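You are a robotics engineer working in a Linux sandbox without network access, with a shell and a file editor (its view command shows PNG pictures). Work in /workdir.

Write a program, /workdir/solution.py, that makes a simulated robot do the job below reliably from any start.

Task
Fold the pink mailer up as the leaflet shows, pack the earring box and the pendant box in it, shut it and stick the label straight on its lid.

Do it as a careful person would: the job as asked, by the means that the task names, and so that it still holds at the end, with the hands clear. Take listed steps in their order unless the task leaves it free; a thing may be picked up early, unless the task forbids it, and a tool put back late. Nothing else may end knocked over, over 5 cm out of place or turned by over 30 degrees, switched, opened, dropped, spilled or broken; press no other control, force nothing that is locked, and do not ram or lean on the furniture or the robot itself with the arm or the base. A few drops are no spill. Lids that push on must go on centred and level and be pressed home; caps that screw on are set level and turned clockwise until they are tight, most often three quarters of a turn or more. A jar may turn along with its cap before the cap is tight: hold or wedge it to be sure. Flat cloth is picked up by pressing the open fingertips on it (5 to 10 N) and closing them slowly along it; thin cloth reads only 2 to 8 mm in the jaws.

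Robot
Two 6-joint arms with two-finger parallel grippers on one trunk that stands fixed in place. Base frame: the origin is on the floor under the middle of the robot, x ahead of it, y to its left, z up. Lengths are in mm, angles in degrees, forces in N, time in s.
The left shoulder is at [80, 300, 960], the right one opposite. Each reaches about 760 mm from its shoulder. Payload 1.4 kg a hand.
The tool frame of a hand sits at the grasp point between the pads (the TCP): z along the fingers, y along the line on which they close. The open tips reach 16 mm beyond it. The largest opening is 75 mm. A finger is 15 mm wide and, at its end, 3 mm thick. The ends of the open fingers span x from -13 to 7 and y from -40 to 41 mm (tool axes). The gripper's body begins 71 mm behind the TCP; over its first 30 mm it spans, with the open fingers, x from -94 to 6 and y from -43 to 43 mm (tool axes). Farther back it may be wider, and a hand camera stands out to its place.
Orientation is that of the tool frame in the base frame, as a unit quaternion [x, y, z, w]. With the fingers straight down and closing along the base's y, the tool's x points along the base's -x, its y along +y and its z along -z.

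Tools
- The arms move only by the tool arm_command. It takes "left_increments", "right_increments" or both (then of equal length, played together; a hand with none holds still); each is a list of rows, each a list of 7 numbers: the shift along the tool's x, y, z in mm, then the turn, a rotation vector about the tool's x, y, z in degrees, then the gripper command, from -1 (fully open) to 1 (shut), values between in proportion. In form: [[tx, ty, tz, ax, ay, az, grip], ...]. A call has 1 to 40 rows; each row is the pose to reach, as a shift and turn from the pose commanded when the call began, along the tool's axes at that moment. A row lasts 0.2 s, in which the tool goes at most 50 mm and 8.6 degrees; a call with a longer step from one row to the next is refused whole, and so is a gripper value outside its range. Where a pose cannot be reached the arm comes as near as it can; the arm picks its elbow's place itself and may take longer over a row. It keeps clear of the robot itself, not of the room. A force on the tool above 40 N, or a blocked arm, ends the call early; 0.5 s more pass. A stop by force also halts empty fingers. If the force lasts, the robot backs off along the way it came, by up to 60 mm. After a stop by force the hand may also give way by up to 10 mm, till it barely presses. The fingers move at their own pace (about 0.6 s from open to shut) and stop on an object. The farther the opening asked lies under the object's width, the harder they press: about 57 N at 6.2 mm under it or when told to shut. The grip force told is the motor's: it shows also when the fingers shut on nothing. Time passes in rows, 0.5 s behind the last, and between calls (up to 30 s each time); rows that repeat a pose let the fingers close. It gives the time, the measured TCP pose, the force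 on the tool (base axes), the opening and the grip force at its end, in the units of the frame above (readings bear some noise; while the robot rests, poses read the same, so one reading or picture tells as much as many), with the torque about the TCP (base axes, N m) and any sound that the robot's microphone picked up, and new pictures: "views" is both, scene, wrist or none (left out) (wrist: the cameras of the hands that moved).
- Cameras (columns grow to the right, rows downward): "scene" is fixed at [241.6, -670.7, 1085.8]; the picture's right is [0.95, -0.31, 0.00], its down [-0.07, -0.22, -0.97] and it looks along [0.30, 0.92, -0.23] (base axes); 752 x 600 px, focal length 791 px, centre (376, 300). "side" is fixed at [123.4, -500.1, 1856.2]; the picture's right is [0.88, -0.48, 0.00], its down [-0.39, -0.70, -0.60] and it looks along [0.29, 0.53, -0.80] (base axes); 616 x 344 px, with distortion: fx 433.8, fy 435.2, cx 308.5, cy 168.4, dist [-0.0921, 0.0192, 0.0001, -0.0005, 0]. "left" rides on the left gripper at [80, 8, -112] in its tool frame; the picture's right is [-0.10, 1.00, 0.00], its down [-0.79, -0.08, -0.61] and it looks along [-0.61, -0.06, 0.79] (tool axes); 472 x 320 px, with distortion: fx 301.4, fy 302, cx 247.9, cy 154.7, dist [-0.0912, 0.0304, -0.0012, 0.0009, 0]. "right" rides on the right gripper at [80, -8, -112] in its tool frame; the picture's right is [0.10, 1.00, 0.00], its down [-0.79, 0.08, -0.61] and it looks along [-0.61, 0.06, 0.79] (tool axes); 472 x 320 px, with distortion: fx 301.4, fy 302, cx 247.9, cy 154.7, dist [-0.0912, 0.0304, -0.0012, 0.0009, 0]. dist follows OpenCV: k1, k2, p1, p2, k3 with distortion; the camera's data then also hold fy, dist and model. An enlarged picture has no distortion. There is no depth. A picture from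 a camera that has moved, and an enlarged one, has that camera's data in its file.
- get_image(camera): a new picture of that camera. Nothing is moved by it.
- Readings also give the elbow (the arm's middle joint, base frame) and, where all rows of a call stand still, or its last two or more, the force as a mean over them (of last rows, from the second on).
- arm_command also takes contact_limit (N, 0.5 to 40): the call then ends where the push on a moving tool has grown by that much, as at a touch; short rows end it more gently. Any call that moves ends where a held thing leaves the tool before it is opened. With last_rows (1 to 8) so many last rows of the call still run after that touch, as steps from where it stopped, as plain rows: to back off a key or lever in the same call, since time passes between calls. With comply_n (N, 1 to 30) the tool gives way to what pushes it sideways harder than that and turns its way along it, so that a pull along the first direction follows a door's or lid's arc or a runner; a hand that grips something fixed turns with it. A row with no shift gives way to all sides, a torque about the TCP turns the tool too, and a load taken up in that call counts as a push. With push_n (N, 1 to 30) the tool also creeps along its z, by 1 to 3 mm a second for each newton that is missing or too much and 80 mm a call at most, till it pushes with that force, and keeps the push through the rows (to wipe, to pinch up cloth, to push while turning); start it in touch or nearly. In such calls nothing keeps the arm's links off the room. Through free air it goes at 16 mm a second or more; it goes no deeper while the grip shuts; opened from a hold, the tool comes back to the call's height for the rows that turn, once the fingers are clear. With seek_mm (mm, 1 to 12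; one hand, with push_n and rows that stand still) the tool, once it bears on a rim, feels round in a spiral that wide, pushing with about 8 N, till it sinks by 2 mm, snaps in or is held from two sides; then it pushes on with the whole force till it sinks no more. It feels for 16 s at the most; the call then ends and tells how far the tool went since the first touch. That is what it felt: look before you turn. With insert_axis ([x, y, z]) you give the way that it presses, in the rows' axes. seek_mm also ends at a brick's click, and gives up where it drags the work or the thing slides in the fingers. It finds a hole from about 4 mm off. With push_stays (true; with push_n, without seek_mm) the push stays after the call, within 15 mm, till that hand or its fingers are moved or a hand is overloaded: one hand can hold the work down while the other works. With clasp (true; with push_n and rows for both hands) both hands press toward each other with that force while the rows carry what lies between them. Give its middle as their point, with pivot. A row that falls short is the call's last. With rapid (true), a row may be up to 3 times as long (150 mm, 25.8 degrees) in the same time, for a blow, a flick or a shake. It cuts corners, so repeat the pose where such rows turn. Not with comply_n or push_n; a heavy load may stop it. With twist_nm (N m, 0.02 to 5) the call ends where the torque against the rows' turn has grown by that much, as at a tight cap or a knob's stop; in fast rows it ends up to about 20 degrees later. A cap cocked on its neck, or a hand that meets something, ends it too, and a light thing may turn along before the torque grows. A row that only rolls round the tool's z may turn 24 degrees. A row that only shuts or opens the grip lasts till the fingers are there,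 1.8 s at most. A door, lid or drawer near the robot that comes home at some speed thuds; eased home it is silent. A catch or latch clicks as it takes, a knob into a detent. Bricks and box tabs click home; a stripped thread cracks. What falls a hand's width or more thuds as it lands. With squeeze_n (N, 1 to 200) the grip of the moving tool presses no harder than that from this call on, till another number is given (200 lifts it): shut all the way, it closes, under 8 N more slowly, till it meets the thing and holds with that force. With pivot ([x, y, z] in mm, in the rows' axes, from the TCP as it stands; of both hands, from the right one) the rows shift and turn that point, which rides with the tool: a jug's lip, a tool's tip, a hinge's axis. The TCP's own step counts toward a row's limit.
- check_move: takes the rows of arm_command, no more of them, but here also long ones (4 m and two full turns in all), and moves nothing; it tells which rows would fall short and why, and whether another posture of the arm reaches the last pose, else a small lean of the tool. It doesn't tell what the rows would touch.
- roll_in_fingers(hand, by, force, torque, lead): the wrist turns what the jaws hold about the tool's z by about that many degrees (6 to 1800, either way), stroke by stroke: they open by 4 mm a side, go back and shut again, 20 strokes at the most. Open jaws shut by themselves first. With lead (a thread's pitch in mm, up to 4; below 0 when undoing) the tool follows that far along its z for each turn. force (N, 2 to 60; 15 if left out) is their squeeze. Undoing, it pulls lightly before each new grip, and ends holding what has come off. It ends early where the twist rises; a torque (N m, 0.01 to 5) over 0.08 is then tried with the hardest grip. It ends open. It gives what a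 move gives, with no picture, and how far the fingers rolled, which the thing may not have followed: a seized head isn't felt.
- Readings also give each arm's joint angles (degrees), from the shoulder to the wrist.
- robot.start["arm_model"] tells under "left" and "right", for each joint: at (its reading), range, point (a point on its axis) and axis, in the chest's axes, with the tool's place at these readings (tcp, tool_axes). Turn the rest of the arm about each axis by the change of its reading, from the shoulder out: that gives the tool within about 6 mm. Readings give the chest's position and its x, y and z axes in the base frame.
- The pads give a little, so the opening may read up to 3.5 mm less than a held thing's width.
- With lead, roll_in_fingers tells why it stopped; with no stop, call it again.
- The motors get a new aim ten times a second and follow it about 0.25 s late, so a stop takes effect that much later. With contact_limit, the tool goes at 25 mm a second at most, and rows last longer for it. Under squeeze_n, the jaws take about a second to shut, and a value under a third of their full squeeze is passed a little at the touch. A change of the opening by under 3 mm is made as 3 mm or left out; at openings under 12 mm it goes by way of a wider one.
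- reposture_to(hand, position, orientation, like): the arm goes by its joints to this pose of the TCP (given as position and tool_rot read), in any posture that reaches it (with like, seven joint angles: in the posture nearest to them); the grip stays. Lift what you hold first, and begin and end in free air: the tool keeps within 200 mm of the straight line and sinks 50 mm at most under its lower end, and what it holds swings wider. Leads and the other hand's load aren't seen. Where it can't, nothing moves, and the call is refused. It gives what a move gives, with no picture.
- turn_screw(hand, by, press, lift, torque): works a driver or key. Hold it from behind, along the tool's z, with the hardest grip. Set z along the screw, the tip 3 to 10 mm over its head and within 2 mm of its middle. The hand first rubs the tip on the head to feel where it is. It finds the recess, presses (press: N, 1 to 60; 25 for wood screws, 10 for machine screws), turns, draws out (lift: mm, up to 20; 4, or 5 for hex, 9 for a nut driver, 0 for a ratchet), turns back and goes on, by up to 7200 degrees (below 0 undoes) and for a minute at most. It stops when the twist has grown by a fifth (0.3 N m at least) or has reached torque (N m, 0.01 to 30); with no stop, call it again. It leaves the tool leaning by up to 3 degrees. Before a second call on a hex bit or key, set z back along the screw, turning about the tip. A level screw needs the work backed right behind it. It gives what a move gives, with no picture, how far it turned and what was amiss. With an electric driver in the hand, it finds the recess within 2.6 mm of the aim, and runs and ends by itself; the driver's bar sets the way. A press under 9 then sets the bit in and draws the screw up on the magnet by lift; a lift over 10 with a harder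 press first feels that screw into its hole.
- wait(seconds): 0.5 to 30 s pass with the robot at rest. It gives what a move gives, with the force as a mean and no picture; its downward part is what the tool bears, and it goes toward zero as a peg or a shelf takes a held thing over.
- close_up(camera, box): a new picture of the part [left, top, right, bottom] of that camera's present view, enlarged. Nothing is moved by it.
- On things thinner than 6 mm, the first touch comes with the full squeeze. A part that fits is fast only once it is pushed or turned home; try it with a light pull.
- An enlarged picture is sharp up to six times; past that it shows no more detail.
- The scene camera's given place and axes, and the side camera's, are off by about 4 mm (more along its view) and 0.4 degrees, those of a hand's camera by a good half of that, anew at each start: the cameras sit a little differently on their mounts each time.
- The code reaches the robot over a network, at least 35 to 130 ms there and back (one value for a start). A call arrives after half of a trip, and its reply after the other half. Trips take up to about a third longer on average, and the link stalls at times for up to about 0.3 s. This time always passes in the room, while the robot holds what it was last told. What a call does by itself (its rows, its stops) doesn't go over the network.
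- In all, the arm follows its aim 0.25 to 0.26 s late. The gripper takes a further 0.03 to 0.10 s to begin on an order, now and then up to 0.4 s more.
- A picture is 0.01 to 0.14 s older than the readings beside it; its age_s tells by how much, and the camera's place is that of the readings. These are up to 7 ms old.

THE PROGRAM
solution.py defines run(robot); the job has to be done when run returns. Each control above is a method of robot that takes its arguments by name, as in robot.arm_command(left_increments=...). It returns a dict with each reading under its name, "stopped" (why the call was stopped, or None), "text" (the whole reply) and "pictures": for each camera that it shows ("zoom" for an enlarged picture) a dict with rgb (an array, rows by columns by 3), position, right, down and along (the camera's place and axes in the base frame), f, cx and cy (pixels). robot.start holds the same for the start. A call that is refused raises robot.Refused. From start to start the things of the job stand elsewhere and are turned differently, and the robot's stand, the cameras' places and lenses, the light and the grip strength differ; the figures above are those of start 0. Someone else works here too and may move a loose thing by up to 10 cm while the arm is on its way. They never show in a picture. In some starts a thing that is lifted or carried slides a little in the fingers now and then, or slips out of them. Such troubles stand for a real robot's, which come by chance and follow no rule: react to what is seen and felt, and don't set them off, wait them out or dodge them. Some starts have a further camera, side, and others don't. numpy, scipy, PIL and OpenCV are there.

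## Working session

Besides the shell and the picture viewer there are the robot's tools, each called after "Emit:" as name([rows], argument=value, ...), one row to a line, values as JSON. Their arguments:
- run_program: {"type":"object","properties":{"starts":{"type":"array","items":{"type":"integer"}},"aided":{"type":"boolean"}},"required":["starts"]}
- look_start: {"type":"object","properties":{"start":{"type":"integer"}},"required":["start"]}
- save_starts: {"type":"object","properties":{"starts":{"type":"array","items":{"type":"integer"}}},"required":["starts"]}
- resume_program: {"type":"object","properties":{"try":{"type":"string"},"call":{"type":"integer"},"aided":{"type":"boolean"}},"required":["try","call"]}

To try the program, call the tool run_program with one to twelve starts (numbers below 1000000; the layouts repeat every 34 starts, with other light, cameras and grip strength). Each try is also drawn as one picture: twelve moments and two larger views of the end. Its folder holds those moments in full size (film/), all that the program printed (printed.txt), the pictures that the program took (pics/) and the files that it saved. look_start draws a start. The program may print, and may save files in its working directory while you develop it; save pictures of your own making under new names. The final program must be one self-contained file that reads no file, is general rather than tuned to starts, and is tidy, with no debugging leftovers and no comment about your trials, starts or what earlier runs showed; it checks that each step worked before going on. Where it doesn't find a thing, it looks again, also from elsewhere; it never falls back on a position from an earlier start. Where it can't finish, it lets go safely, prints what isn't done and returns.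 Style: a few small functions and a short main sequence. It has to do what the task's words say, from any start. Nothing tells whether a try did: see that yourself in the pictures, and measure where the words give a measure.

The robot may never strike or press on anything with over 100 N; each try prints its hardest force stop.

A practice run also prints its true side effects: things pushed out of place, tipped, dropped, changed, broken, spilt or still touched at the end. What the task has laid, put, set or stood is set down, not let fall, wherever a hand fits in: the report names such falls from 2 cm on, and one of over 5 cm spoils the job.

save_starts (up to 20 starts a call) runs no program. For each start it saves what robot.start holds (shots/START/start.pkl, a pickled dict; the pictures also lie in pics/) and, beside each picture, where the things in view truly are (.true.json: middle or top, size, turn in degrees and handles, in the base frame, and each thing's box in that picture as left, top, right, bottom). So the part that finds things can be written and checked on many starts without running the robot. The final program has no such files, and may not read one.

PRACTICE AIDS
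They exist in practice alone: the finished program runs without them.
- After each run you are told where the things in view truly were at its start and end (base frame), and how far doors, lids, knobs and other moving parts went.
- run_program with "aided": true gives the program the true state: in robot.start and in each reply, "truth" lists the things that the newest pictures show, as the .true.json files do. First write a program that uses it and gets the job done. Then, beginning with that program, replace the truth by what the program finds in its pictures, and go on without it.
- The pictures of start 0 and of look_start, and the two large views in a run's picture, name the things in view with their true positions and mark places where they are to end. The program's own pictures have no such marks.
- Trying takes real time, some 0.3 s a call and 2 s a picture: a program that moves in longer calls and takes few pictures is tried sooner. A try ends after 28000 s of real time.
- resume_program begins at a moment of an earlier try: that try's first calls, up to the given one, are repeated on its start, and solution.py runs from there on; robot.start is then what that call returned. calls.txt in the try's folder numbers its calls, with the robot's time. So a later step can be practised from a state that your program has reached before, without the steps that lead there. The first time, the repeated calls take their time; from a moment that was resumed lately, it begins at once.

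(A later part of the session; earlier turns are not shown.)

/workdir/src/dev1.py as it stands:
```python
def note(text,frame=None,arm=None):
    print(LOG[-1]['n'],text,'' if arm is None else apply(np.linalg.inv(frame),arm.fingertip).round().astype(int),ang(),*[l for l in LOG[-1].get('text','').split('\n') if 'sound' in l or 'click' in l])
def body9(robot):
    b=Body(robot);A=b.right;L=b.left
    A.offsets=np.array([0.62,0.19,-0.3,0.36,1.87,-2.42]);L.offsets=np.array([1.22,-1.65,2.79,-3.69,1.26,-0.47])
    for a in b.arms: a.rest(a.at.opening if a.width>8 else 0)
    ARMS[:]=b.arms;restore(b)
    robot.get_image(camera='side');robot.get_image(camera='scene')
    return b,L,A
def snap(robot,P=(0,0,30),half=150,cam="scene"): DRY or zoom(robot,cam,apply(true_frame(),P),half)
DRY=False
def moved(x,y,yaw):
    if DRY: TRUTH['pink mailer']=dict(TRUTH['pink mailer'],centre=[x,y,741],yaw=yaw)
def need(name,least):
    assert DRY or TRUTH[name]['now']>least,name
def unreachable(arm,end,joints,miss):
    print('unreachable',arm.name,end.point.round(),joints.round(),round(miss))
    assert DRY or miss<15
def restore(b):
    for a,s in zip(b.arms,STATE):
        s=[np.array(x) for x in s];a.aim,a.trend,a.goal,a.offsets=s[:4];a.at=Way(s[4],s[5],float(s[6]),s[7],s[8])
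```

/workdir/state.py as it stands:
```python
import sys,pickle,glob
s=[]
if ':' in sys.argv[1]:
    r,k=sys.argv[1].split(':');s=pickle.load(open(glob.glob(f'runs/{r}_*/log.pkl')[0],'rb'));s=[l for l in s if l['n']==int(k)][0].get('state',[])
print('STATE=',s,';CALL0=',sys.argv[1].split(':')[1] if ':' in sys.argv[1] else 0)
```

```bash
cd /workdir && ls && cat mk.sh && cat src/a_arm.py
```

```text
cal0.py
cal1.py
cal2.py
dry.py
e10.py
e8.py
e9.py
geo.py
geo0.py
hand.py
last.sh
lay.py
lg.py
mk.sh
mont.py
old
pics
rect.py
runs
shape.py
shots
solution.py
src
start0
state.py
summ.py
tips.py
v
f=$1; shift; python state.py $1 > v/state.py; cat src/a_arm.py src/c_fold.py src/dev0.py src/dev1.py v/state.py $f > solution.py; python dry.py "$@" > v/dry.txt 2>&1; grep -i -B3 "Error" v/dry.txt | tail -8; grep -E "unreach|TIGHT" v/dry.txt | head -30
from dataclasses import dataclass, field, replace

import cv2
import numpy as np
from scipy import ndimage
from scipy.optimize import least_squares
from scipy.spatial.transform import Rotation

HANDS = ('left', 'right')
TABLE = 740.0
X, Y, Z = np.eye(3)
JOINTS = [0, 1, 3, 4, 5, 6]
STIFFNESS = np.array([80, 80, 80, 10, 10, 10.0])
FRICTION_LAG = np.array([0.25, 1.1, 0.75, 0.9, 0.7, 0.75])
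STRAIGHT_ELBOW = 33
SAG = np.array([0, 0.2, 0.25, 0, 0, 0])


def unit(v):
    v = np.asarray(v, float)
    return v / np.linalg.norm(v, axis=-1, keepdims=True)


def turn(axis, degrees):
    return cv2.Rodrigues(np.asarray(axis, float) * np.radians(degrees))[0]


def turn_of(R):
    return Rotation.from_matrix(R[:3, :3]).as_rotvec(degrees=True)


def pose(position=(0, 0, 0), R=np.eye(3)):
    T = np.eye(4)
    T[:3, :3], T[:3, 3] = R, position
    return T


def inverse(T):
    return pose(-T[:3, :3].T @ T[:3, 3], T[:3, :3].T)


def apply(T, points):
    return np.asarray(points, float) @ T[:3, :3].T + T[:3, 3]


def shifted(T, shift):
    return pose(T[:3, 3] + shift, T[:3, :3])


def between(A, B, t):
    return pose(A[:3, 3] * (1 - t) + B[:3, 3] * t, A[:3, :3] @ turn(turn_of(inverse(A) @ B), t))


def apart(A, B):
    return np.linalg.norm(A[:3, 3] - B[:3, 3]), np.linalg.norm(turn_of(inverse(A) @ B))


def pointing(heading, pitch, roll=0):
    """Tool axes with the fingers raised by pitch from straight down toward heading."""
    return turn(Z, heading) @ turn(Y, -pitch) @ np.diag([-1.0, 1, -1]) @ turn(Z, roll)


@dataclass
class Way:
    """A waypoint: the point tip of the tool lies at point and pushes with push. speed is in mm a row, None for brisk."""
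    point: np.ndarray
    R: np.ndarray
    opening: float
    tip: np.ndarray
    push: np.ndarray = field(default_factory=lambda: np.zeros(3))
    speed: float = None

    @property
    def tool(self):
        return pose(self.point - self.R @ self.tip, self.R)

    def raised(self, height):
        return replace(self, point=self.point + Z * height, push=np.zeros(3), speed=None)

    def toward(self, end):
        """The rows from here to end."""
        length = np.linalg.norm(end.point - apply(self.tool, end.tip))
        size = max(length, 0.5 * abs(end.opening - self.opening))
        rotation = turn_of(self.R.T @ end.R)
        least = max(np.linalg.norm(rotation) / 4.5, np.linalg.norm(end.push - self.push) / 2.5)
        if end.speed:
            shares = np.linspace(0, 1, int(max(size / end.speed, least)) + 2)[1:]
        else:
            shares = 0.5 - 0.5 * np.cos(np.linspace(0, np.pi, int(max(0.9 * np.sqrt(size), size / 23, least)) + 2)[1:])
        return [Way(self.point + t * (end.point - self.point), self.R @ turn(rotation, t),
                    self.opening + t * (end.opening - self.opening), self.tip + t * (end.tip - self.tip),
                    self.push + t * (end.push - self.push)) for t in shares]


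def way(frame, point, R, opening=0, finger=0, push=(0, 0, 0), speed=None):
    """A waypoint of a fingertip, given in a frame. In a mirrored frame it is the mirror image."""
    flip = np.sign(np.linalg.det(frame))
    return Way(apply(frame, point), frame[:3, :3] @ R @ np.diag([1, flip, 1]), opening,
               np.array([6.5, flip * finger * opening / 2, 16]), frame[:3, :3] @ push, speed)


class Arm:
    """One arm's kinematics. Its true joint angles are those that it reads plus offsets."""

    def __init__(self, name, start):
        model, chest = start['arm_model'][name], np.array(start['chest position'])
        self.name = name
        self.side = 1 if name == 'right' else -1
        self.zero = np.array(model['at'])[JOINTS]
        self.points = np.array(model['point'])[JOINTS] + chest
        self.axes = unit(np.array(model['axis'])[JOINTS])
        self.low, self.high = np.array(model['range'])[JOINTS].T
        self.low[2] = STRAIGHT_ELBOW
        self.tool = pose(np.array(model['tcp']) + chest, Rotation.from_matrix(np.transpose(model['tool_axes'])).as_matrix())
        self.offsets = np.zeros(6)
        self.read(start)
        self.rest(min(75.0, self.width))

    def read(self, reply):
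        self.joints = np.array(reply[self.name + '_joint angles'])[JOINTS]
        self.width = reply[self.name + '_width']
        self.force = np.array(reply[self.name + '_wrist_force'])

    def rest(self, opening):
        self.aim, self.trend = self.joints.copy(), np.zeros(6)
        self.goal = self.joints + self.offsets
        self.at = Way(self.pose[:3, 3], self.pose[:3, :3], opening, np.zeros(3))

    @property
    def pose(self):
        return self.forward(self.joints + self.offsets)

    @property
    def fingertip(self):
        return apply(self.pose, self.at.tip)

    def chain(self, joints):
        R, t, points, axes = np.eye(3), np.zeros(3), np.empty((6, 3)), np.empty((6, 3))
        for i, angle in enumerate(joints - self.zero):
            points[i], axes[i] = R @ self.points[i] + t, R @ self.axes[i]
            R = R @ turn(self.axes[i], angle)
            t = points[i] - R @ self.points[i]
        return pose(t, R) @ self.tool, points, axes

    def forward(self, joints):
        return self.chain(joints)[0]

    def solve(self, target, joints):
        """The true joint angles for a tool pose, starting from joints, and by how much they miss it."""
        for _ in range(30):
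            T, points, axes = self.chain(joints)
            error = np.r_[target[:3, 3] - T[:3, 3], 3 * turn_of(target[:3, :3] @ T[:3, :3].T)]
            if error @ error < 0.005:
                break
            J = np.hstack([np.radians(np.cross(axes, T[:3, 3] - points)), 3 * axes])
            step = np.linalg.solve(J @ J.T + 0.02 * np.eye(6), J @ error)
            joints = np.clip(joints + step * min(1, 25 / abs(step).max()), self.low + self.offsets + 2, self.high + self.offsets - 2)
        return joints, np.linalg.norm(error)

    def aim_for(self, joints, row):
        """The joint command that takes the soft, sticky arm to the true angles joints with the row's push."""
        self.trend = np.clip(self.trend + (joints - self.goal) / 0.1, -1, 1)
        self.goal, self.at = joints, row
        T, points, axes = self.chain(joints)
        give = np.degrees(np.cross(axes, apply(T, row.tip) - points) @ row.push / 1000 / STIFFNESS)
        give /= max(1, *np.divide(apart(T, self.forward(joints + give)), (70, 13)))
        return np.r_[joints - self.offsets + FRICTION_LAG * self.trend - SAG + give, row.opening]

    def follow(self, ways):
        aims = []
        for end in ways:
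            for row in self.at.toward(end):
                joints, miss = self.solve(row.tool, self.goal)
                aims.append(self.aim_for(joints, row))
            if miss > 3:
                unreachable(self, end, joints, miss)
        return aims


class Body:
    def __init__(self, robot):
        self.robot = robot
        self.left, self.right = self.arms = [Arm(hand, robot.start) for hand in HANDS]

    def hear(self, reply):
        for arm in self.arms:
            arm.read(reply)
        self.reply = reply

    def send(self, aims, **options):
        """Plays rows of joint commands and openings, by arm. False if the robot stopped short."""
        rows = {arm: [np.r_[arm.aim, aims[arm][0][6]]] for arm in aims}
        for k in range(max(map(len, aims.values()))):
            ends = {arm: (rows[arm][-1], aim[min(k, len(aim) - 1)]) for arm, aim in aims.items()}
            size = max(max(np.divide(apart(arm.forward(a[:6]), arm.forward(b[:6])), (44, 7.6))) for arm, (a, b) in ends.items())
            for arm in aims:
                rows[arm] += list(np.linspace(*ends[arm], int(size) + 2)[1:])
        for first in range(1, max(map(len, rows.values())), 40):
            call = {}
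            for arm in aims:
                part, back = rows[arm][first:first + 40], inverse(arm.forward(arm.aim))
                steps = [(back @ arm.forward(row[:6]), np.clip(1 - row[6] / 37.5, -1, 1)) for row in part]
                call[arm.name + '_increments'] = [np.r_[T[:3, 3], turn_of(T), grip].tolist() for T, grip in steps]
                arm.aim = part[-1][:6]
            self.hear(self.robot.arm_command(**call, **options))
            if self.reply['stopped']:
                for arm in self.arms:
                    arm.rest(arm.at.opening)
                return False
        return True

    def go(self, arm, *ways, **options):
        return self.send({arm: arm.follow(ways)}, **options)

    def wait(self, seconds):
        self.hear(self.robot.wait(seconds=seconds))
```

```bash
cd /workdir && cat src/c_fold.py && cat e9.py && cat src/dev0.py src/dev1.py
```

```text
INNER, OUTER = 1, -1


def own(frame, arm):
    """The frame with its first axis toward the arm's own side."""
    return frame @ np.diag([arm.side, 1, 1, 1])


def ahead(pitch=30, lean=0):
    return turn(Y, lean) @ pointing(90, pitch)


def spoke(angle):
    return np.array([np.cos(np.radians(angle)), 0, np.sin(np.radians(angle))])


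def rise(body, arm, height=110):
    body.go(arm, replace(arm.at, push=np.zeros(3)), arm.at.raised(max(0, TABLE + height - arm.at.point[2])))


def hop(body, arm, end, height=110):
    """Over everything to a waypoint."""
    body.go(arm, replace(arm.at, push=np.zeros(3)), *(w.raised(max(0, TABLE + height - w.point[2])) for w in (arm.at, end)), end)


def hold(body, arm, frame, u, v, R=pointing(140, 30), opening=0, force=15):
    hop(body, arm, way(frame, (u, v, 12), R, opening))
    body.go(arm, way(frame, (u, v, 1), R, opening, speed=2.5), way(frame, (u, v, 1), R, opening, push=-force * Z, speed=3))


def carried(grip, motion, **changes):
    return replace(grip, point=apply(motion, grip.point), R=motion[:3, :3] @ grip.R, **changes)


def pinch(body, arm, grip):
    """Comes down on a standing wall and shuts the fingers on it."""
    hop(body, arm, replace(grip, point=grip.point + 45 * Z - 25 * grip.R[:, 2]))
    body.go(arm, grip, *[replace(grip, opening=0, speed=4)] * 4)
    note('pinched %.1f' % arm.width)
    return 0.5 < arm.width < 9


def let_go(body, arm, opening=30):
    body.go(arm, replace(arm.at, push=np.zeros(3)), *[replace(arm.at, opening=opening, push=np.zeros(3), speed=4)] * 2)
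    body.go(arm, replace(arm.at, point=arm.at.point + 55 * Z - 25 * arm.at.R[:, 2], speed=None))


def carry(body, arm, mailer, goal):
    grip = arm.at.raised(1.5)
    body.go(arm, *(carried(grip, between(mailer, goal, t) @ inverse(mailer), speed=10) for t in np.linspace(0, 1, 6)))


def pry(body, arm, hinge, radius):
    """Lifts a flat flap by the friction of a fingertip on its edge. The flap lies along the first axis of hinge."""
    R = ahead(22, -12)
    hop(body, arm, way(hinge, (radius + 11, 0, 10), R))
    body.go(arm, way(hinge, (radius + 10, 0, 2), R, speed=3), way(hinge, (radius + 8, 0, -1), R, push=-3 * Z, speed=2.5),
            *[way(hinge, (radius - 2, 0, -1), R, push=(-5.5, 0, -3), speed=2)] * 2)
    t = apply(np.linalg.inv(hinge), arm.fingertip).round(1)
    body.go(arm, way(hinge, (radius - 2, 0, -1), R, push=(-3.5, 0, -3), speed=2),
            *(way(hinge, radius * spoke(a), ahead(22, min(-12, -4 - 0.65 * a)), push=-3.5 * spoke(a) + (a > 3) * spoke(a + 90), speed=3)
              for a in range(3, 40, 9)))
    note('pried %s' % t, hinge, arm)
    body.go(arm, way(hinge, (radius + 18) * spoke(33), R, speed=6))


def crease(body, arm, hinge, radius, seconds, effort, pitch=30):
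    """Takes a lifted flap by its edge, turns it right over and presses it flat."""
    R = ahead(pitch, 2)
    body.go(arm, way(hinge, (radius + 22) * spoke(25), R), way(hinge, (radius + 14, 0, 8), R), way(hinge, (radius + 11, 0, 2), R, speed=2.5),
            way(hinge, (radius - 2, 0, 2), R, push=-2.5 * X, speed=3))
    note('under', hinge, arm)
    body.go(arm, *(way(hinge, radius * spoke(a) - 10 * spoke(max(a, 90)), ahead(pitch, a / 8), speed=4 + a / 40,
                       push=-np.clip(5 - a / 15, 0, 2.5) * spoke(a) + (0.5 + effort * a / 160) * spoke(a + 90)) for a in range(16, 161, 12)))
    note('swept', hinge, arm)
    R = ahead(pitch, 20)
    body.go(arm, way(hinge, (14 - radius, 0, 4), R, push=-6 * Z, speed=3))
    body.wait(seconds)
    body.go(arm, *(way(hinge, (radius - 8) * spoke(a), R, speed=8) for a in (150, 120, 90)), way(hinge, (radius + 10) * spoke(65), R, speed=8))
    note('creased', hinge, arm)


def pinch_ear(body, arm, frame):
    R = pointing(180, 45)

    def at(u, v, opening, speed=8):
        return way(frame, (u, v, 25), R, opening, finger=-1, speed=speed)
    hop(body, arm, at(92, -95, 0, None))
    body.go(arm, at(110, -72, 0), at(113, -45, 20), at(100, -25, 40), at(80, -18, 46), at(62, -22, 40))
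    note('ear round', frame, arm)
    body.go(arm, at(54, -36, 22), *[at(52, -51, 0)] * 3)
    note('ear pinched %.1f' % arm.width, frame, arm)
    body.go(arm, at(56, -30, 26), at(75, -20, 42), at(100, -25, 50))
    rise(body, arm)
    note('ear free', frame, arm)


def back_ear(frame, angle, pitch, point, opening, lean=0, **more):
    return way(frame, np.array([77.5, 51, 1]) + turn(X, angle) @ (0, *point), ahead(pitch, lean), opening, **more)


def raise_back(body, first, second, frame):
    for arm, point, angles, pitch in ((first, (25, 14), (0, 48), 8), (second, (16, 24), (48, 92), -42)):
        side = own(frame, arm)
        pinch(body, arm, back_ear(side, angles[0], pitch + angles[0], point, 34))
        if arm is second:
            let_go(body, first)
            hop(body, first, way(own(frame, first), (215, 0, 100), ahead(40, 22)))
        body.go(arm, *(back_ear(side, a, pitch + a, point, 0, speed=5) for a in np.linspace(*angles, 5)[1:]))
        note('back up', side, arm)


def tilt(body, arm, frame, angle, force=0):
    """Rocks the pinched mailer about its bottom edge on the arm's side."""
    edge = pose(apply(own(frame, arm), (81, 0, 0)))
    body.go(arm, carried(arm.at, edge @ pose(R=turn(frame[:3, 1], angle * arm.side)) @ inverse(edge), push=-force * Z, speed=3))


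def roll_side(body, arm, holder, mailer):
    frame = own(mailer, arm)

    def at(u, z, lean, opening, speed=6, **more):
        return way(frame, (80.8 + u, 0, z), ahead(40, lean), opening, INNER, speed=speed, **more)
    hop(body, arm, at(138, 8, 22, 0, None))
    tilt(body, holder, mailer, 8, 3)
    note('tilted')
    body.go(arm, at(108, 8, 22, 0))
    tilt(body, holder, mailer, -8, 9)
    for step in ((104, 14, 22, 0), (90, 43, 22, 0), (56, 77, 22, 0), (13, 92, 22, 25), (-30, 85, 22, 50), (-45, 62, 20, 50), (-41, 38, 10, 44), (-26, 20, 0, 28), (-10, 14, 0, 13)):
        body.go(arm, at(*step))
        note('roll', frame, arm)
    body.go(arm, *[at(-2.4, 14, 0, 0, 60)] * 8)
    note('pinched %.1f' % arm.width, frame, arm)
def main(robot):
    b,L,A=body9(robot);S=lambda a:own(true_frame(),a)
    def park(a,v=0): hop(b,a,way(S(a),(210,v,120),ahead(30,0)))
    def lift(arm,H,r,name):
        for k in range(3):
            pry(b,arm,S(arm)@H,r);robot.get_image(camera=arm.name)
            if TRUTH[name]['now']>7 or DRY: break
        need(name,7)
    def back(arm,other):
        park(arm,40);hold(b,other,S(other),50,36,pointing(155,42))
        H=pose((78.4,70,0));lift(arm,H,47.1,arm.name+' back ear');crease(b,arm,S(arm)@H,47.1,.5,.7)
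    if CALL0<22:
      back(A,L);park(L)
      pinch(b,A,back_ear(S(A),0,20,(22,10),34));carry(b,A,true_frame(),pose((425,20,TABLE),turn(Z,-90)));let_go(b,A);moved(425,20,-90);note('carried')
      park(A,-60)
    if CALL0<36:
      H=pose((52,-51,0),turn(Z,-90))@np.diag([1,-1,1,1])
      hold(b,L,S(L),-5,27,turn(X,-30)@pointing(160,38));lift(A,H,57.3,'front wall')
      crease(b,A,S(A)@H,57.3,4,2);need('front wall',80)
    for arm,other in((A,L),(L,A)):
        hop(b,arm,way(S(arm),(100,-80,110),pointing(180,45)));pinch(b,other,way(S(other),(50,-50,40),pointing(180,45),34))
        pinch_ear(b,arm,S(arm));let_go(b,other)
    back(L,A);park(A)
    pinch(b,L,back_ear(S(L),0,20,(22,10),34));carry(b,L,true_frame(),pose((385,0,TABLE),turn(Z,-90)));let_go(b,L);moved(385,0,-90)
    snap(robot);robot.get_image(camera='side');note('ready')
    for n in('left front','left back','right front','right back'): need(n+' ear',80)
    raise_back(b,L,A,true_frame());snap(robot);need('back wall',75)
    roll_side(b,L,A,true_frame());snap(robot)
import pickle
np.set_printoptions(precision=2,suppress=True,linewidth=200)
ARMS=[];LOG=[];TRUTH={}
class Spy:
    def __init__(s,r):
        s.r=r;s.start=r.start;s.Refused=r.Refused;s.n=CALL0;s.note('start',{},r.start)
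    def note(s,name,kw,r):
        for t in r.get('truth',[]): TRUTH[t['name'].replace('pink mailer ','')]=t
        LOG.append(dict(r,call=name,kw=kw,n=s.n,state=[[np.asarray(x).tolist() for x in(a.aim,a.trend,a.goal,a.offsets,a.at.point,a.at.R,a.at.opening,a.at.tip,a.at.push)] for a in ARMS]))
        for k in r:
            if 'out of reach' in k: print('SHORT',s.n,k[:5],r[k])
        if r.get('stopped'): print('STOPPED',s.n,r['stopped'])
    def __getattr__(s,name):
        def f(**kw):
            r=getattr(s.r,name)(**kw);s.n+=1;s.note(name,kw,r);return r
        return f
DOWN=np.diag([-1.,1,-1])
def ori(yaw,pitch=0,roll=0):
    return turn(Z,yaw)@turn(Y,-pitch)@DOWN@turn(Z,roll)
def zoom(robot,cam,P,half):
    p=[l['pictures'][cam] for l in LOG if cam in l.get('pictures',{})][-1];d=np.array(P)-p['position'];z=d@p['along'];H,W=p['rgb'].shape[:2]
    u,v=p['cx']+p['f']*d@p['right']/z,p['cy']+p['f']*d@p['down']/z;w=half*p['f']/z
    return robot.close_up(camera=cam,box=[int(max(0,u-w)),int(max(0,v-w*H/W)),int(min(W,u+w)),int(min(H,v+w*H/W))])
def run(robot):
    robot=Spy(robot)
    try: main(robot)
    finally: pickle.dump(LOG,open('log.pkl','wb'))
SHORT={'front wall':'F','back wall':'B','lid':'Lid','tuck flap':'Tk','left front ear':'lFE','right front ear':'rFE','left back ear':'lBE','right back ear':'rBE','left outer wall':'lO','left wall top':'lT','left inner wall':'lI','right outer wall':'rO','right wall top':'rT','right inner wall':'rI','left lid wing':'lW','right lid wing':'rW'}
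def ang(l=None):
    l=l or LOG[-1]
    T={t['name'].replace('pink mailer ',''):t for t in l.get('truth',[])}
    m=T.get('pink mailer')
    return (f"M{m['centre'][0]:.0f},{m['centre'][1]:.0f},{m['centre'][2]:.0f},{m['yaw']:.0f},{m['tilt']:.0f} " if m else '')+' '.join(f"{s}{T[n]['now']:.0f}" for n,s in SHORT.items() if n in T and abs(T[n]["now"])>1.6)
def true_frame():
    m=TRUTH['pink mailer'];return pose([*m['centre'][:2],TABLE],turn(Z,m['yaw']))
def note(text,frame=None,arm=None):
    print(LOG[-1]['n'],text,'' if arm is None else apply(np.linalg.inv(frame),arm.fingertip).round().astype(int),ang(),*[l for l in LOG[-1].get('text','').split('\n') if 'sound' in l or 'click' in l])
def body9(robot):
    b=Body(robot);A=b.right;L=b.left
    A.offsets=np.array([0.62,0.19,-0.3,0.36,1.87,-2.42]);L.offsets=np.array([1.22,-1.65,2.79,-3.69,1.26,-0.47])
    for a in b.arms: a.rest(a.at.opening if a.width>8 else 0)
    ARMS[:]=b.arms;restore(b)
    robot.get_image(camera='side');robot.get_image(camera='scene')
    return b,L,A
def snap(robot,P=(0,0,30),half=150,cam="scene"): DRY or zoom(robot,cam,apply(true_frame(),P),half)
DRY=False
def moved(x,y,yaw):
    if DRY: TRUTH['pink mailer']=dict(TRUTH['pink mailer'],centre=[x,y,741],yaw=yaw)
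def need(name,least):
    assert DRY or TRUTH[name]['now']>least,name
def unreachable(arm,end,joints,miss):
    print('unreachable',arm.name,end.point.round(),joints.round(),round(miss))
    assert DRY or miss<15
def restore(b):
    for a,s in zip(b.arms,STATE):
        s=[np.array(x) for x in s];a.aim,a.trend,a.goal,a.offsets=s[:4];a.at=Way(s[4],s[5],float(s[6]),s[7],s[8])
```

```bash
cd /workdir && cat runs/039_start9/printed.txt | tail -25; python tips.py 039 96 103; ls runs/039_start9/pics | tail -20; cat tips.py; cat dry.py; cat shape.py; cat geo.py
```

```text
51 pinched 1.4  M439,21,741,-88,0 F90 lFE-44 rFE91 rBE89
53 ear round [ 63 -20  27] M440,21,741,-88,0 F89 lFE126 rFE91 rBE89
54 ear pinched 4.4 [ 57 -46  26] M444,20,741,-89,0 F89 lFE172 rFE91 rBE89
56 ear free [102 -23 110] M444,21,741,-89,0 F89 lFE91 rFE91 rBE89
64 pried [40.5 -1.5  0.7] [31  1 31] M444,21,741,-89,0 F89 lFE91 rFE91 lBE38 rBE89
67 under [40  2  7] M444,21,741,-89,0 F89 rFE91 lBE15 rBE89
68 swept [-35   0  13] M444,21,741,-89,0 F89 lFE91 rFE91 lBE158 rBE89
71 creased [25  1 50] M445,21,741,-89,0 F89 lFE91 rFE91 lBE95 rBE89
74 pinched 1.1  M445,22,741,-89,0 F89 lFE91 lBE90
79 ready  M392,0,741,-89,0 F89 lFE91 lBE90 rBE89
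81 pinched 1.1  M392,2,741,-89,0 F89 lFE91 lBE89
82 back up [78 54 27] M388,3,741,-90,0 F89 B46 lFE91 lBE91 rBE89
84 pinched 1.1  M392,5,742,-90,1 B46 lFE91 rFE91 lBE92 rBE89
88 back up [74 24 18] M382,1,741,-86,0 F89 B90 rFE91 rBE92
91 tilted  M384,0,751,-86,7 F89 B91 rFE91 rBE92 rO7
94 roll [189   3  14] M385,1,741,-86,0 F89 B91 rFE91 rBE92 lO11 lT8 lI8
95 roll [173   3  44] M385,1,741,-86,0 F89 B91 rFE91 rBE92 lO23 lT13 lI12
96 roll [137   4  80] M385,0,741,-86,0 B91 lFE91 rFE91 rBE92 lO50 lT11 lI9
97 roll [95  2 91] M385,0,741,-86,0 B91 lFE91 rFE91 rBE92 lO77 lT8 lI6
98 roll [52  3 86] M385,0,741,-86,0 B91 lFE91 rFE91 lBE92 rBE92 lO90 lT31 lI14
99 roll [36  4 65] M385,0,741,-86,0 B91 lFE91 rFE91 lBE92 rBE92 lO90 lT70 lI12
100 roll [37  5 44] M385,0,741,-86,0 B91 lFE91 rFE91 lBE92 rBE92 lO90 lT100 lI11
101 roll [51  8 29] M386,-1,741,-86,0 B91 lFE91 rFE91 lBE92 rBE92 lO90 lT103 lI39
102 roll [64  9 27] M386,-3,741,-86,0 B91 lFE91 rFE91 lBE92 rBE93 lO90 lT99 lI65
103 pinched 12.5 [72  9 28] M386,-3,741,-86,0 B91 lFE91 rFE91 lBE92 rBE93 lO90 lT92 lI74
96 281.9 [-138.4    1.9   79.7] [-2.1  1.5 -2.9] [78.3 27.6 15.8] [ 1.5 -2.4 11.6] M385,0,741,-86,0 B91 lFE91 rFE91 rBE92 lO50 lT11 lI9
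97 283.7 [-108.2    0.3   86.2] [-2.6 -2.6  0.1] [78.2 28.4 16.3] [ 2.1 -2.   9.5] M385,0,741,-86,0 B91 lFE91 rFE91 rBE92 lO77 lT8 lI6
98 285.4 [-76.4   0.8  76.9] [-4.8 -3.1  0.9] [78.4 28.1 15.6] [ 1.6 -2.2 10.3] M385,0,741,-86,0 B91 lFE91 rFE91 lBE92 rBE92 lO90 lT31 lI14
99 287.0 [-61.1   1.7  56. ] [-4.1 -1.9  2.5] [78.4 28.1 15.6] [ 2.5 -1.6 10.8] M385,0,741,-86,0 B91 lFE91 rFE91 lBE92 rBE92 lO90 lT70 lI12
100 288.9 [-60.    3.   39.5] [-3.3 -1.9  3.4] [78.4 28.1 15.6] [ 2.  -2.7  9.8] M385,0,741,-86,0 B91 lFE91 rFE91 lBE92 rBE92 lO90 lT100 lI11
101 290.3 [-66.9   4.9  28.5] [-7.5 -3.7  2.5] [78.3 27.7 15.5] [ 0.5 -4.4 14.7] M386,-1,741,-86,0 B91 lFE91 rFE91 lBE92 rBE92 lO90 lT103 lI39
102 291.8 [-74.8   6.5  27.3] [-1.3 -3.6 11.6] [77.8 28.2 15.3] [ 2.2 -2.3 10. ] M386,-3,741,-86,0 B91 lFE91 rFE91 lBE92 rBE93 lO90 lT99 lI65
103 293.9 [-75.9   6.6  27.7] [-0.2 -2.5  8.2] [77.6 28.9 15.8] [ 1.9 -2.8  9.4] M386,-3,741,-86,0 B91 lFE91 rFE91 lBE92 rBE93 lO90 lT92 lI74
055_side.json
055_side.png
056_scene.json
056_scene.png
092_left.json
092_left.png
107_zoom.json
107_zoom.png
108_side.json
108_side.png
120_zoom.json
120_zoom.png
137_zoom.json
137_zoom.png
from lg import *
L=load(sys.argv[1]);a0,a1=int(sys.argv[2]),int(sys.argv[3]);np.set_printoptions(precision=1,suppress=True,linewidth=200)
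arms=[G['Arm'](h,L[0]) for h in('left','right')]
arms[1].offsets=np.array([0.62,0.19,-0.3,0.36,1.87,-2.42]);arms[0].offsets=np.array([1.22,-1.65,2.79,-3.69,1.26,-0.47])
for l in L:
    for t in l.get('truth',[]): G['TRUTH'][t['name'].replace('pink mailer ','')]=t
    if 'left_joint angles' not in l or not a0<=l['n']<=a1: continue
    M=G['true_frame']();o=[]
    for a in arms:
        a.read(l);o+=[G['apply'](G['inverse'](M)@a.pose,(6.5,0,16)),a.force@M[:3,:3]]
    print(l['n'],'%.1f'%l['time_s'],*o,G['ang'](l))
import pickle,sys,json,glob,traceback,numpy as np,shape
src=open('solution.py').read().replace("pickle.dump(LOG,open('log.pkl','wb'))","pass");G={'__name__':'__main__'};exec(compile(src,'solution.py','exec'),G)
class Fake:
    Refused=RuntimeError
    def __init__(s,n):
        if ':' in n:
            r,k=n.split(':');L=pickle.load(open(glob.glob(f'runs/{r}_*/log.pkl')[0],'rb'));s.start=dict(L[0]);T=[]
            for l in [l for l in L if l["n"]<=int(k)]: T+=l.get('truth',[]);s.start.update({a:b for a,b in l.items() if a!='pictures'})
            s.start['truth']=T
        else:
            s.start=pickle.load(open(f'shots/{n}/start.pkl','rb'));s.start['truth']=sum([json.load(open(f'shots/{n}/pics/000_{c}.true.json'))['things'] for c in('scene','left','right','side')],[])
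        s.r=dict(s.start,truth=[])
    def __getattr__(s,n): return lambda **k:dict(s.r)
W={};ARMS={};aim_for=G['Arm'].aim_for
def hooked(a,q,row):
    r=aim_for(a,q,row);ARMS[a.name]=a;a.k=getattr(a,'k',0)+1
    a.S=[shape.spheres(a,j,row.opening) for j in(q,r[:6]+a.offsets)]
    where=a.name[0]+':'+'/'.join(f'{f.name}' +(str(f.lineno) if f.name=='main' else '') for f in traceback.extract_stack() if f.filename=='solution.py' and f.name not in('run','go','follow'))
    o=ARMS.get('left' if a.name=='right' else 'right')
    v=[shape.gap(a.S[i],o.S[i]) if o else 999 for i in(0,1)]+[shape.platform(S[:-24]) for S in a.S]+[(a.S[0][shape.NF:,2]-a.S[0][shape.NF:,3]).min()-740,min((q-a.low).min(),(a.high-q).min())]
    W[where]=np.minimum(W.get(where,999),v);return r
def send(b,aims,**k):
    for a in aims: a.joints=a.goal-a.offsets;a.width=a.at.opening
    return True
G['Arm'].aim_for=hooked;G['Body'].send=send;G['Body'].hear=lambda *a:0
G['TRUTH'].update({n:{'now':50} for n in G['SHORT']});G['DRY']=True;G['note']=lambda *a:0
for a in sys.argv[2:]: exec(a,G)
G['run'](Fake(sys.argv[1]))
for k,v in W.items():
    bad=[f'{n} {x:.0f}' for n,x,m in zip(('arms','armsCmd','plat','platCmd','table','joint'),v,(20,35,20,25,15,2.5)) if x<m]
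    if bad: print('TIGHT',k,*bad)
import numpy as np,cv2
from scipy.spatial import cKDTree
def seg(a,b,r,step=12):
    n=int(np.linalg.norm(np.subtract(a,b))/step)+2
    return np.c_[np.linspace(a,b,n),np.full(n,r)]
def hand(w):
    S=[]
    for s in(1,-1):
        for z,x0,t in((14,-5,3),(5,-13,5),(-11,-29,7),(-28,-45,13),(-42,-65,19),(-56,-96,24)):
            S.append(seg((6.5-t/2,s*(w/2+t/2),z),(x0+t/2,s*(w/2+t/2),z),t/2,8))
    global NF;NF=sum(map(len,S))
    for y in(-31,-10,10,31): S.append(seg((-6,y,-77),(-86,y,-77),12))
    S+=[seg((-44,0,-100),(-44,0,-175),30),seg((0,0,-124),(85,0,-124),7),[[90,0,-122,14]]]
    return np.vstack(S)
def spheres(arm,q,w):
    T,P,A=arm.chain(q);H=hand(w);H[:,:3]=H[:,:3]@T[:3,:3].T+T[:3,3]
    c=T[:3,:3]@(-44,0,-166)+T[:3,3];d=c-P[3];d=A[4]*np.sign(A[4]@d)
    return np.vstack([H,seg(c,c+d*62,30),seg(c,P[3],30),seg(P[3]-A[3]*15,P[3]+A[3]*15,30),seg(P[3],P[2],30),seg(P[2],P[1],32)])
def gap(a,b):
    D=np.linalg.norm(a[:,None,:3]-b[:,:3],axis=2)-a[:,None,3]-b[:,3];return D.min()
def platform(a):
    d=np.c_[a[:,0]-162,a[:,2]-860];return (np.linalg.norm(np.maximum(d,0),axis=1)+np.minimum(d.max(1),0)-a[:,3]).min()
if __name__=='__main__':
    from lg import *;from rect import proj
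    L=load('019');l=[l for l in L if 'zoom' in l.get('pictures',{})][1];ims=[]
    for p,r in((L[0]['pictures']['side'],L[0]),(dict(L[0]['pictures']['scene'],rgb=cv2.imread(sorted(glob.glob('runs/019*/film/*'))[11])[...,::-1]),L[-2])):
        im=p['rgb'][...,::-1].copy();print(im.shape)
        for h,o in(('right',[0.62,0.19,-0.3,0.36,1.87,-2.42]),('left',[1.22,-1.65,2.79,-3.69,1.26,-0.47])):
            a=G['Arm'](h,L[0]);a.read(r);S=spheres(a,a.joints+o,a.width)
            for s,u in zip(S[::2],proj(p,S[::2,:3])):
                z=(s[:3]-p['position'])@p['along']
                if z>50 and abs(u).max()<3000: cv2.circle(im,tuple(u.astype(int)),int(s[3]*p['f']/z),(0,255,0) if h=='right' else (0,0,255))
        ims.append(cv2.resize(im,(600,im.shape[0]*600//im.shape[1])))
    cv2.imwrite('v/a.jpg',np.vstack(ims))
import pickle,numpy as np,shape,itertools
exec(open('src/a_arm.py').read()+open('src/c_fold.py').read())
np.set_printoptions(precision=1,suppress=True,linewidth=200)
st=pickle.load(open('shots/9/start.pkl','rb'));L,A=Arm('left',st),Arm('right',st)
def put(a,w):
    q,miss=a.solve(w.tool,np.array([35*a.side,35,85,65,90,0.]))
    a.goal=q;a.trend*=0;r=a.aim_for(q,w)
    return dict(q=q,miss=miss,S=[shape.spheres(a,j,w.opening) for j in(q,r[:6])],margin=min((q-a.low).min(),(a.high-q).min()))
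def gaps(p,q): return [shape.gap(p['S'][i],q['S'][i]) for i in(0,1)]
def room(p): return min(shape.platform(S[:-24]) for S in p['S']),(p['S'][0][shape.NF:,2]-p['S'][0][shape.NF:,3]).min()-740
def M(x=410,y=0,yaw=-90): return pose((x,y,740),turn(Z,yaw))
```

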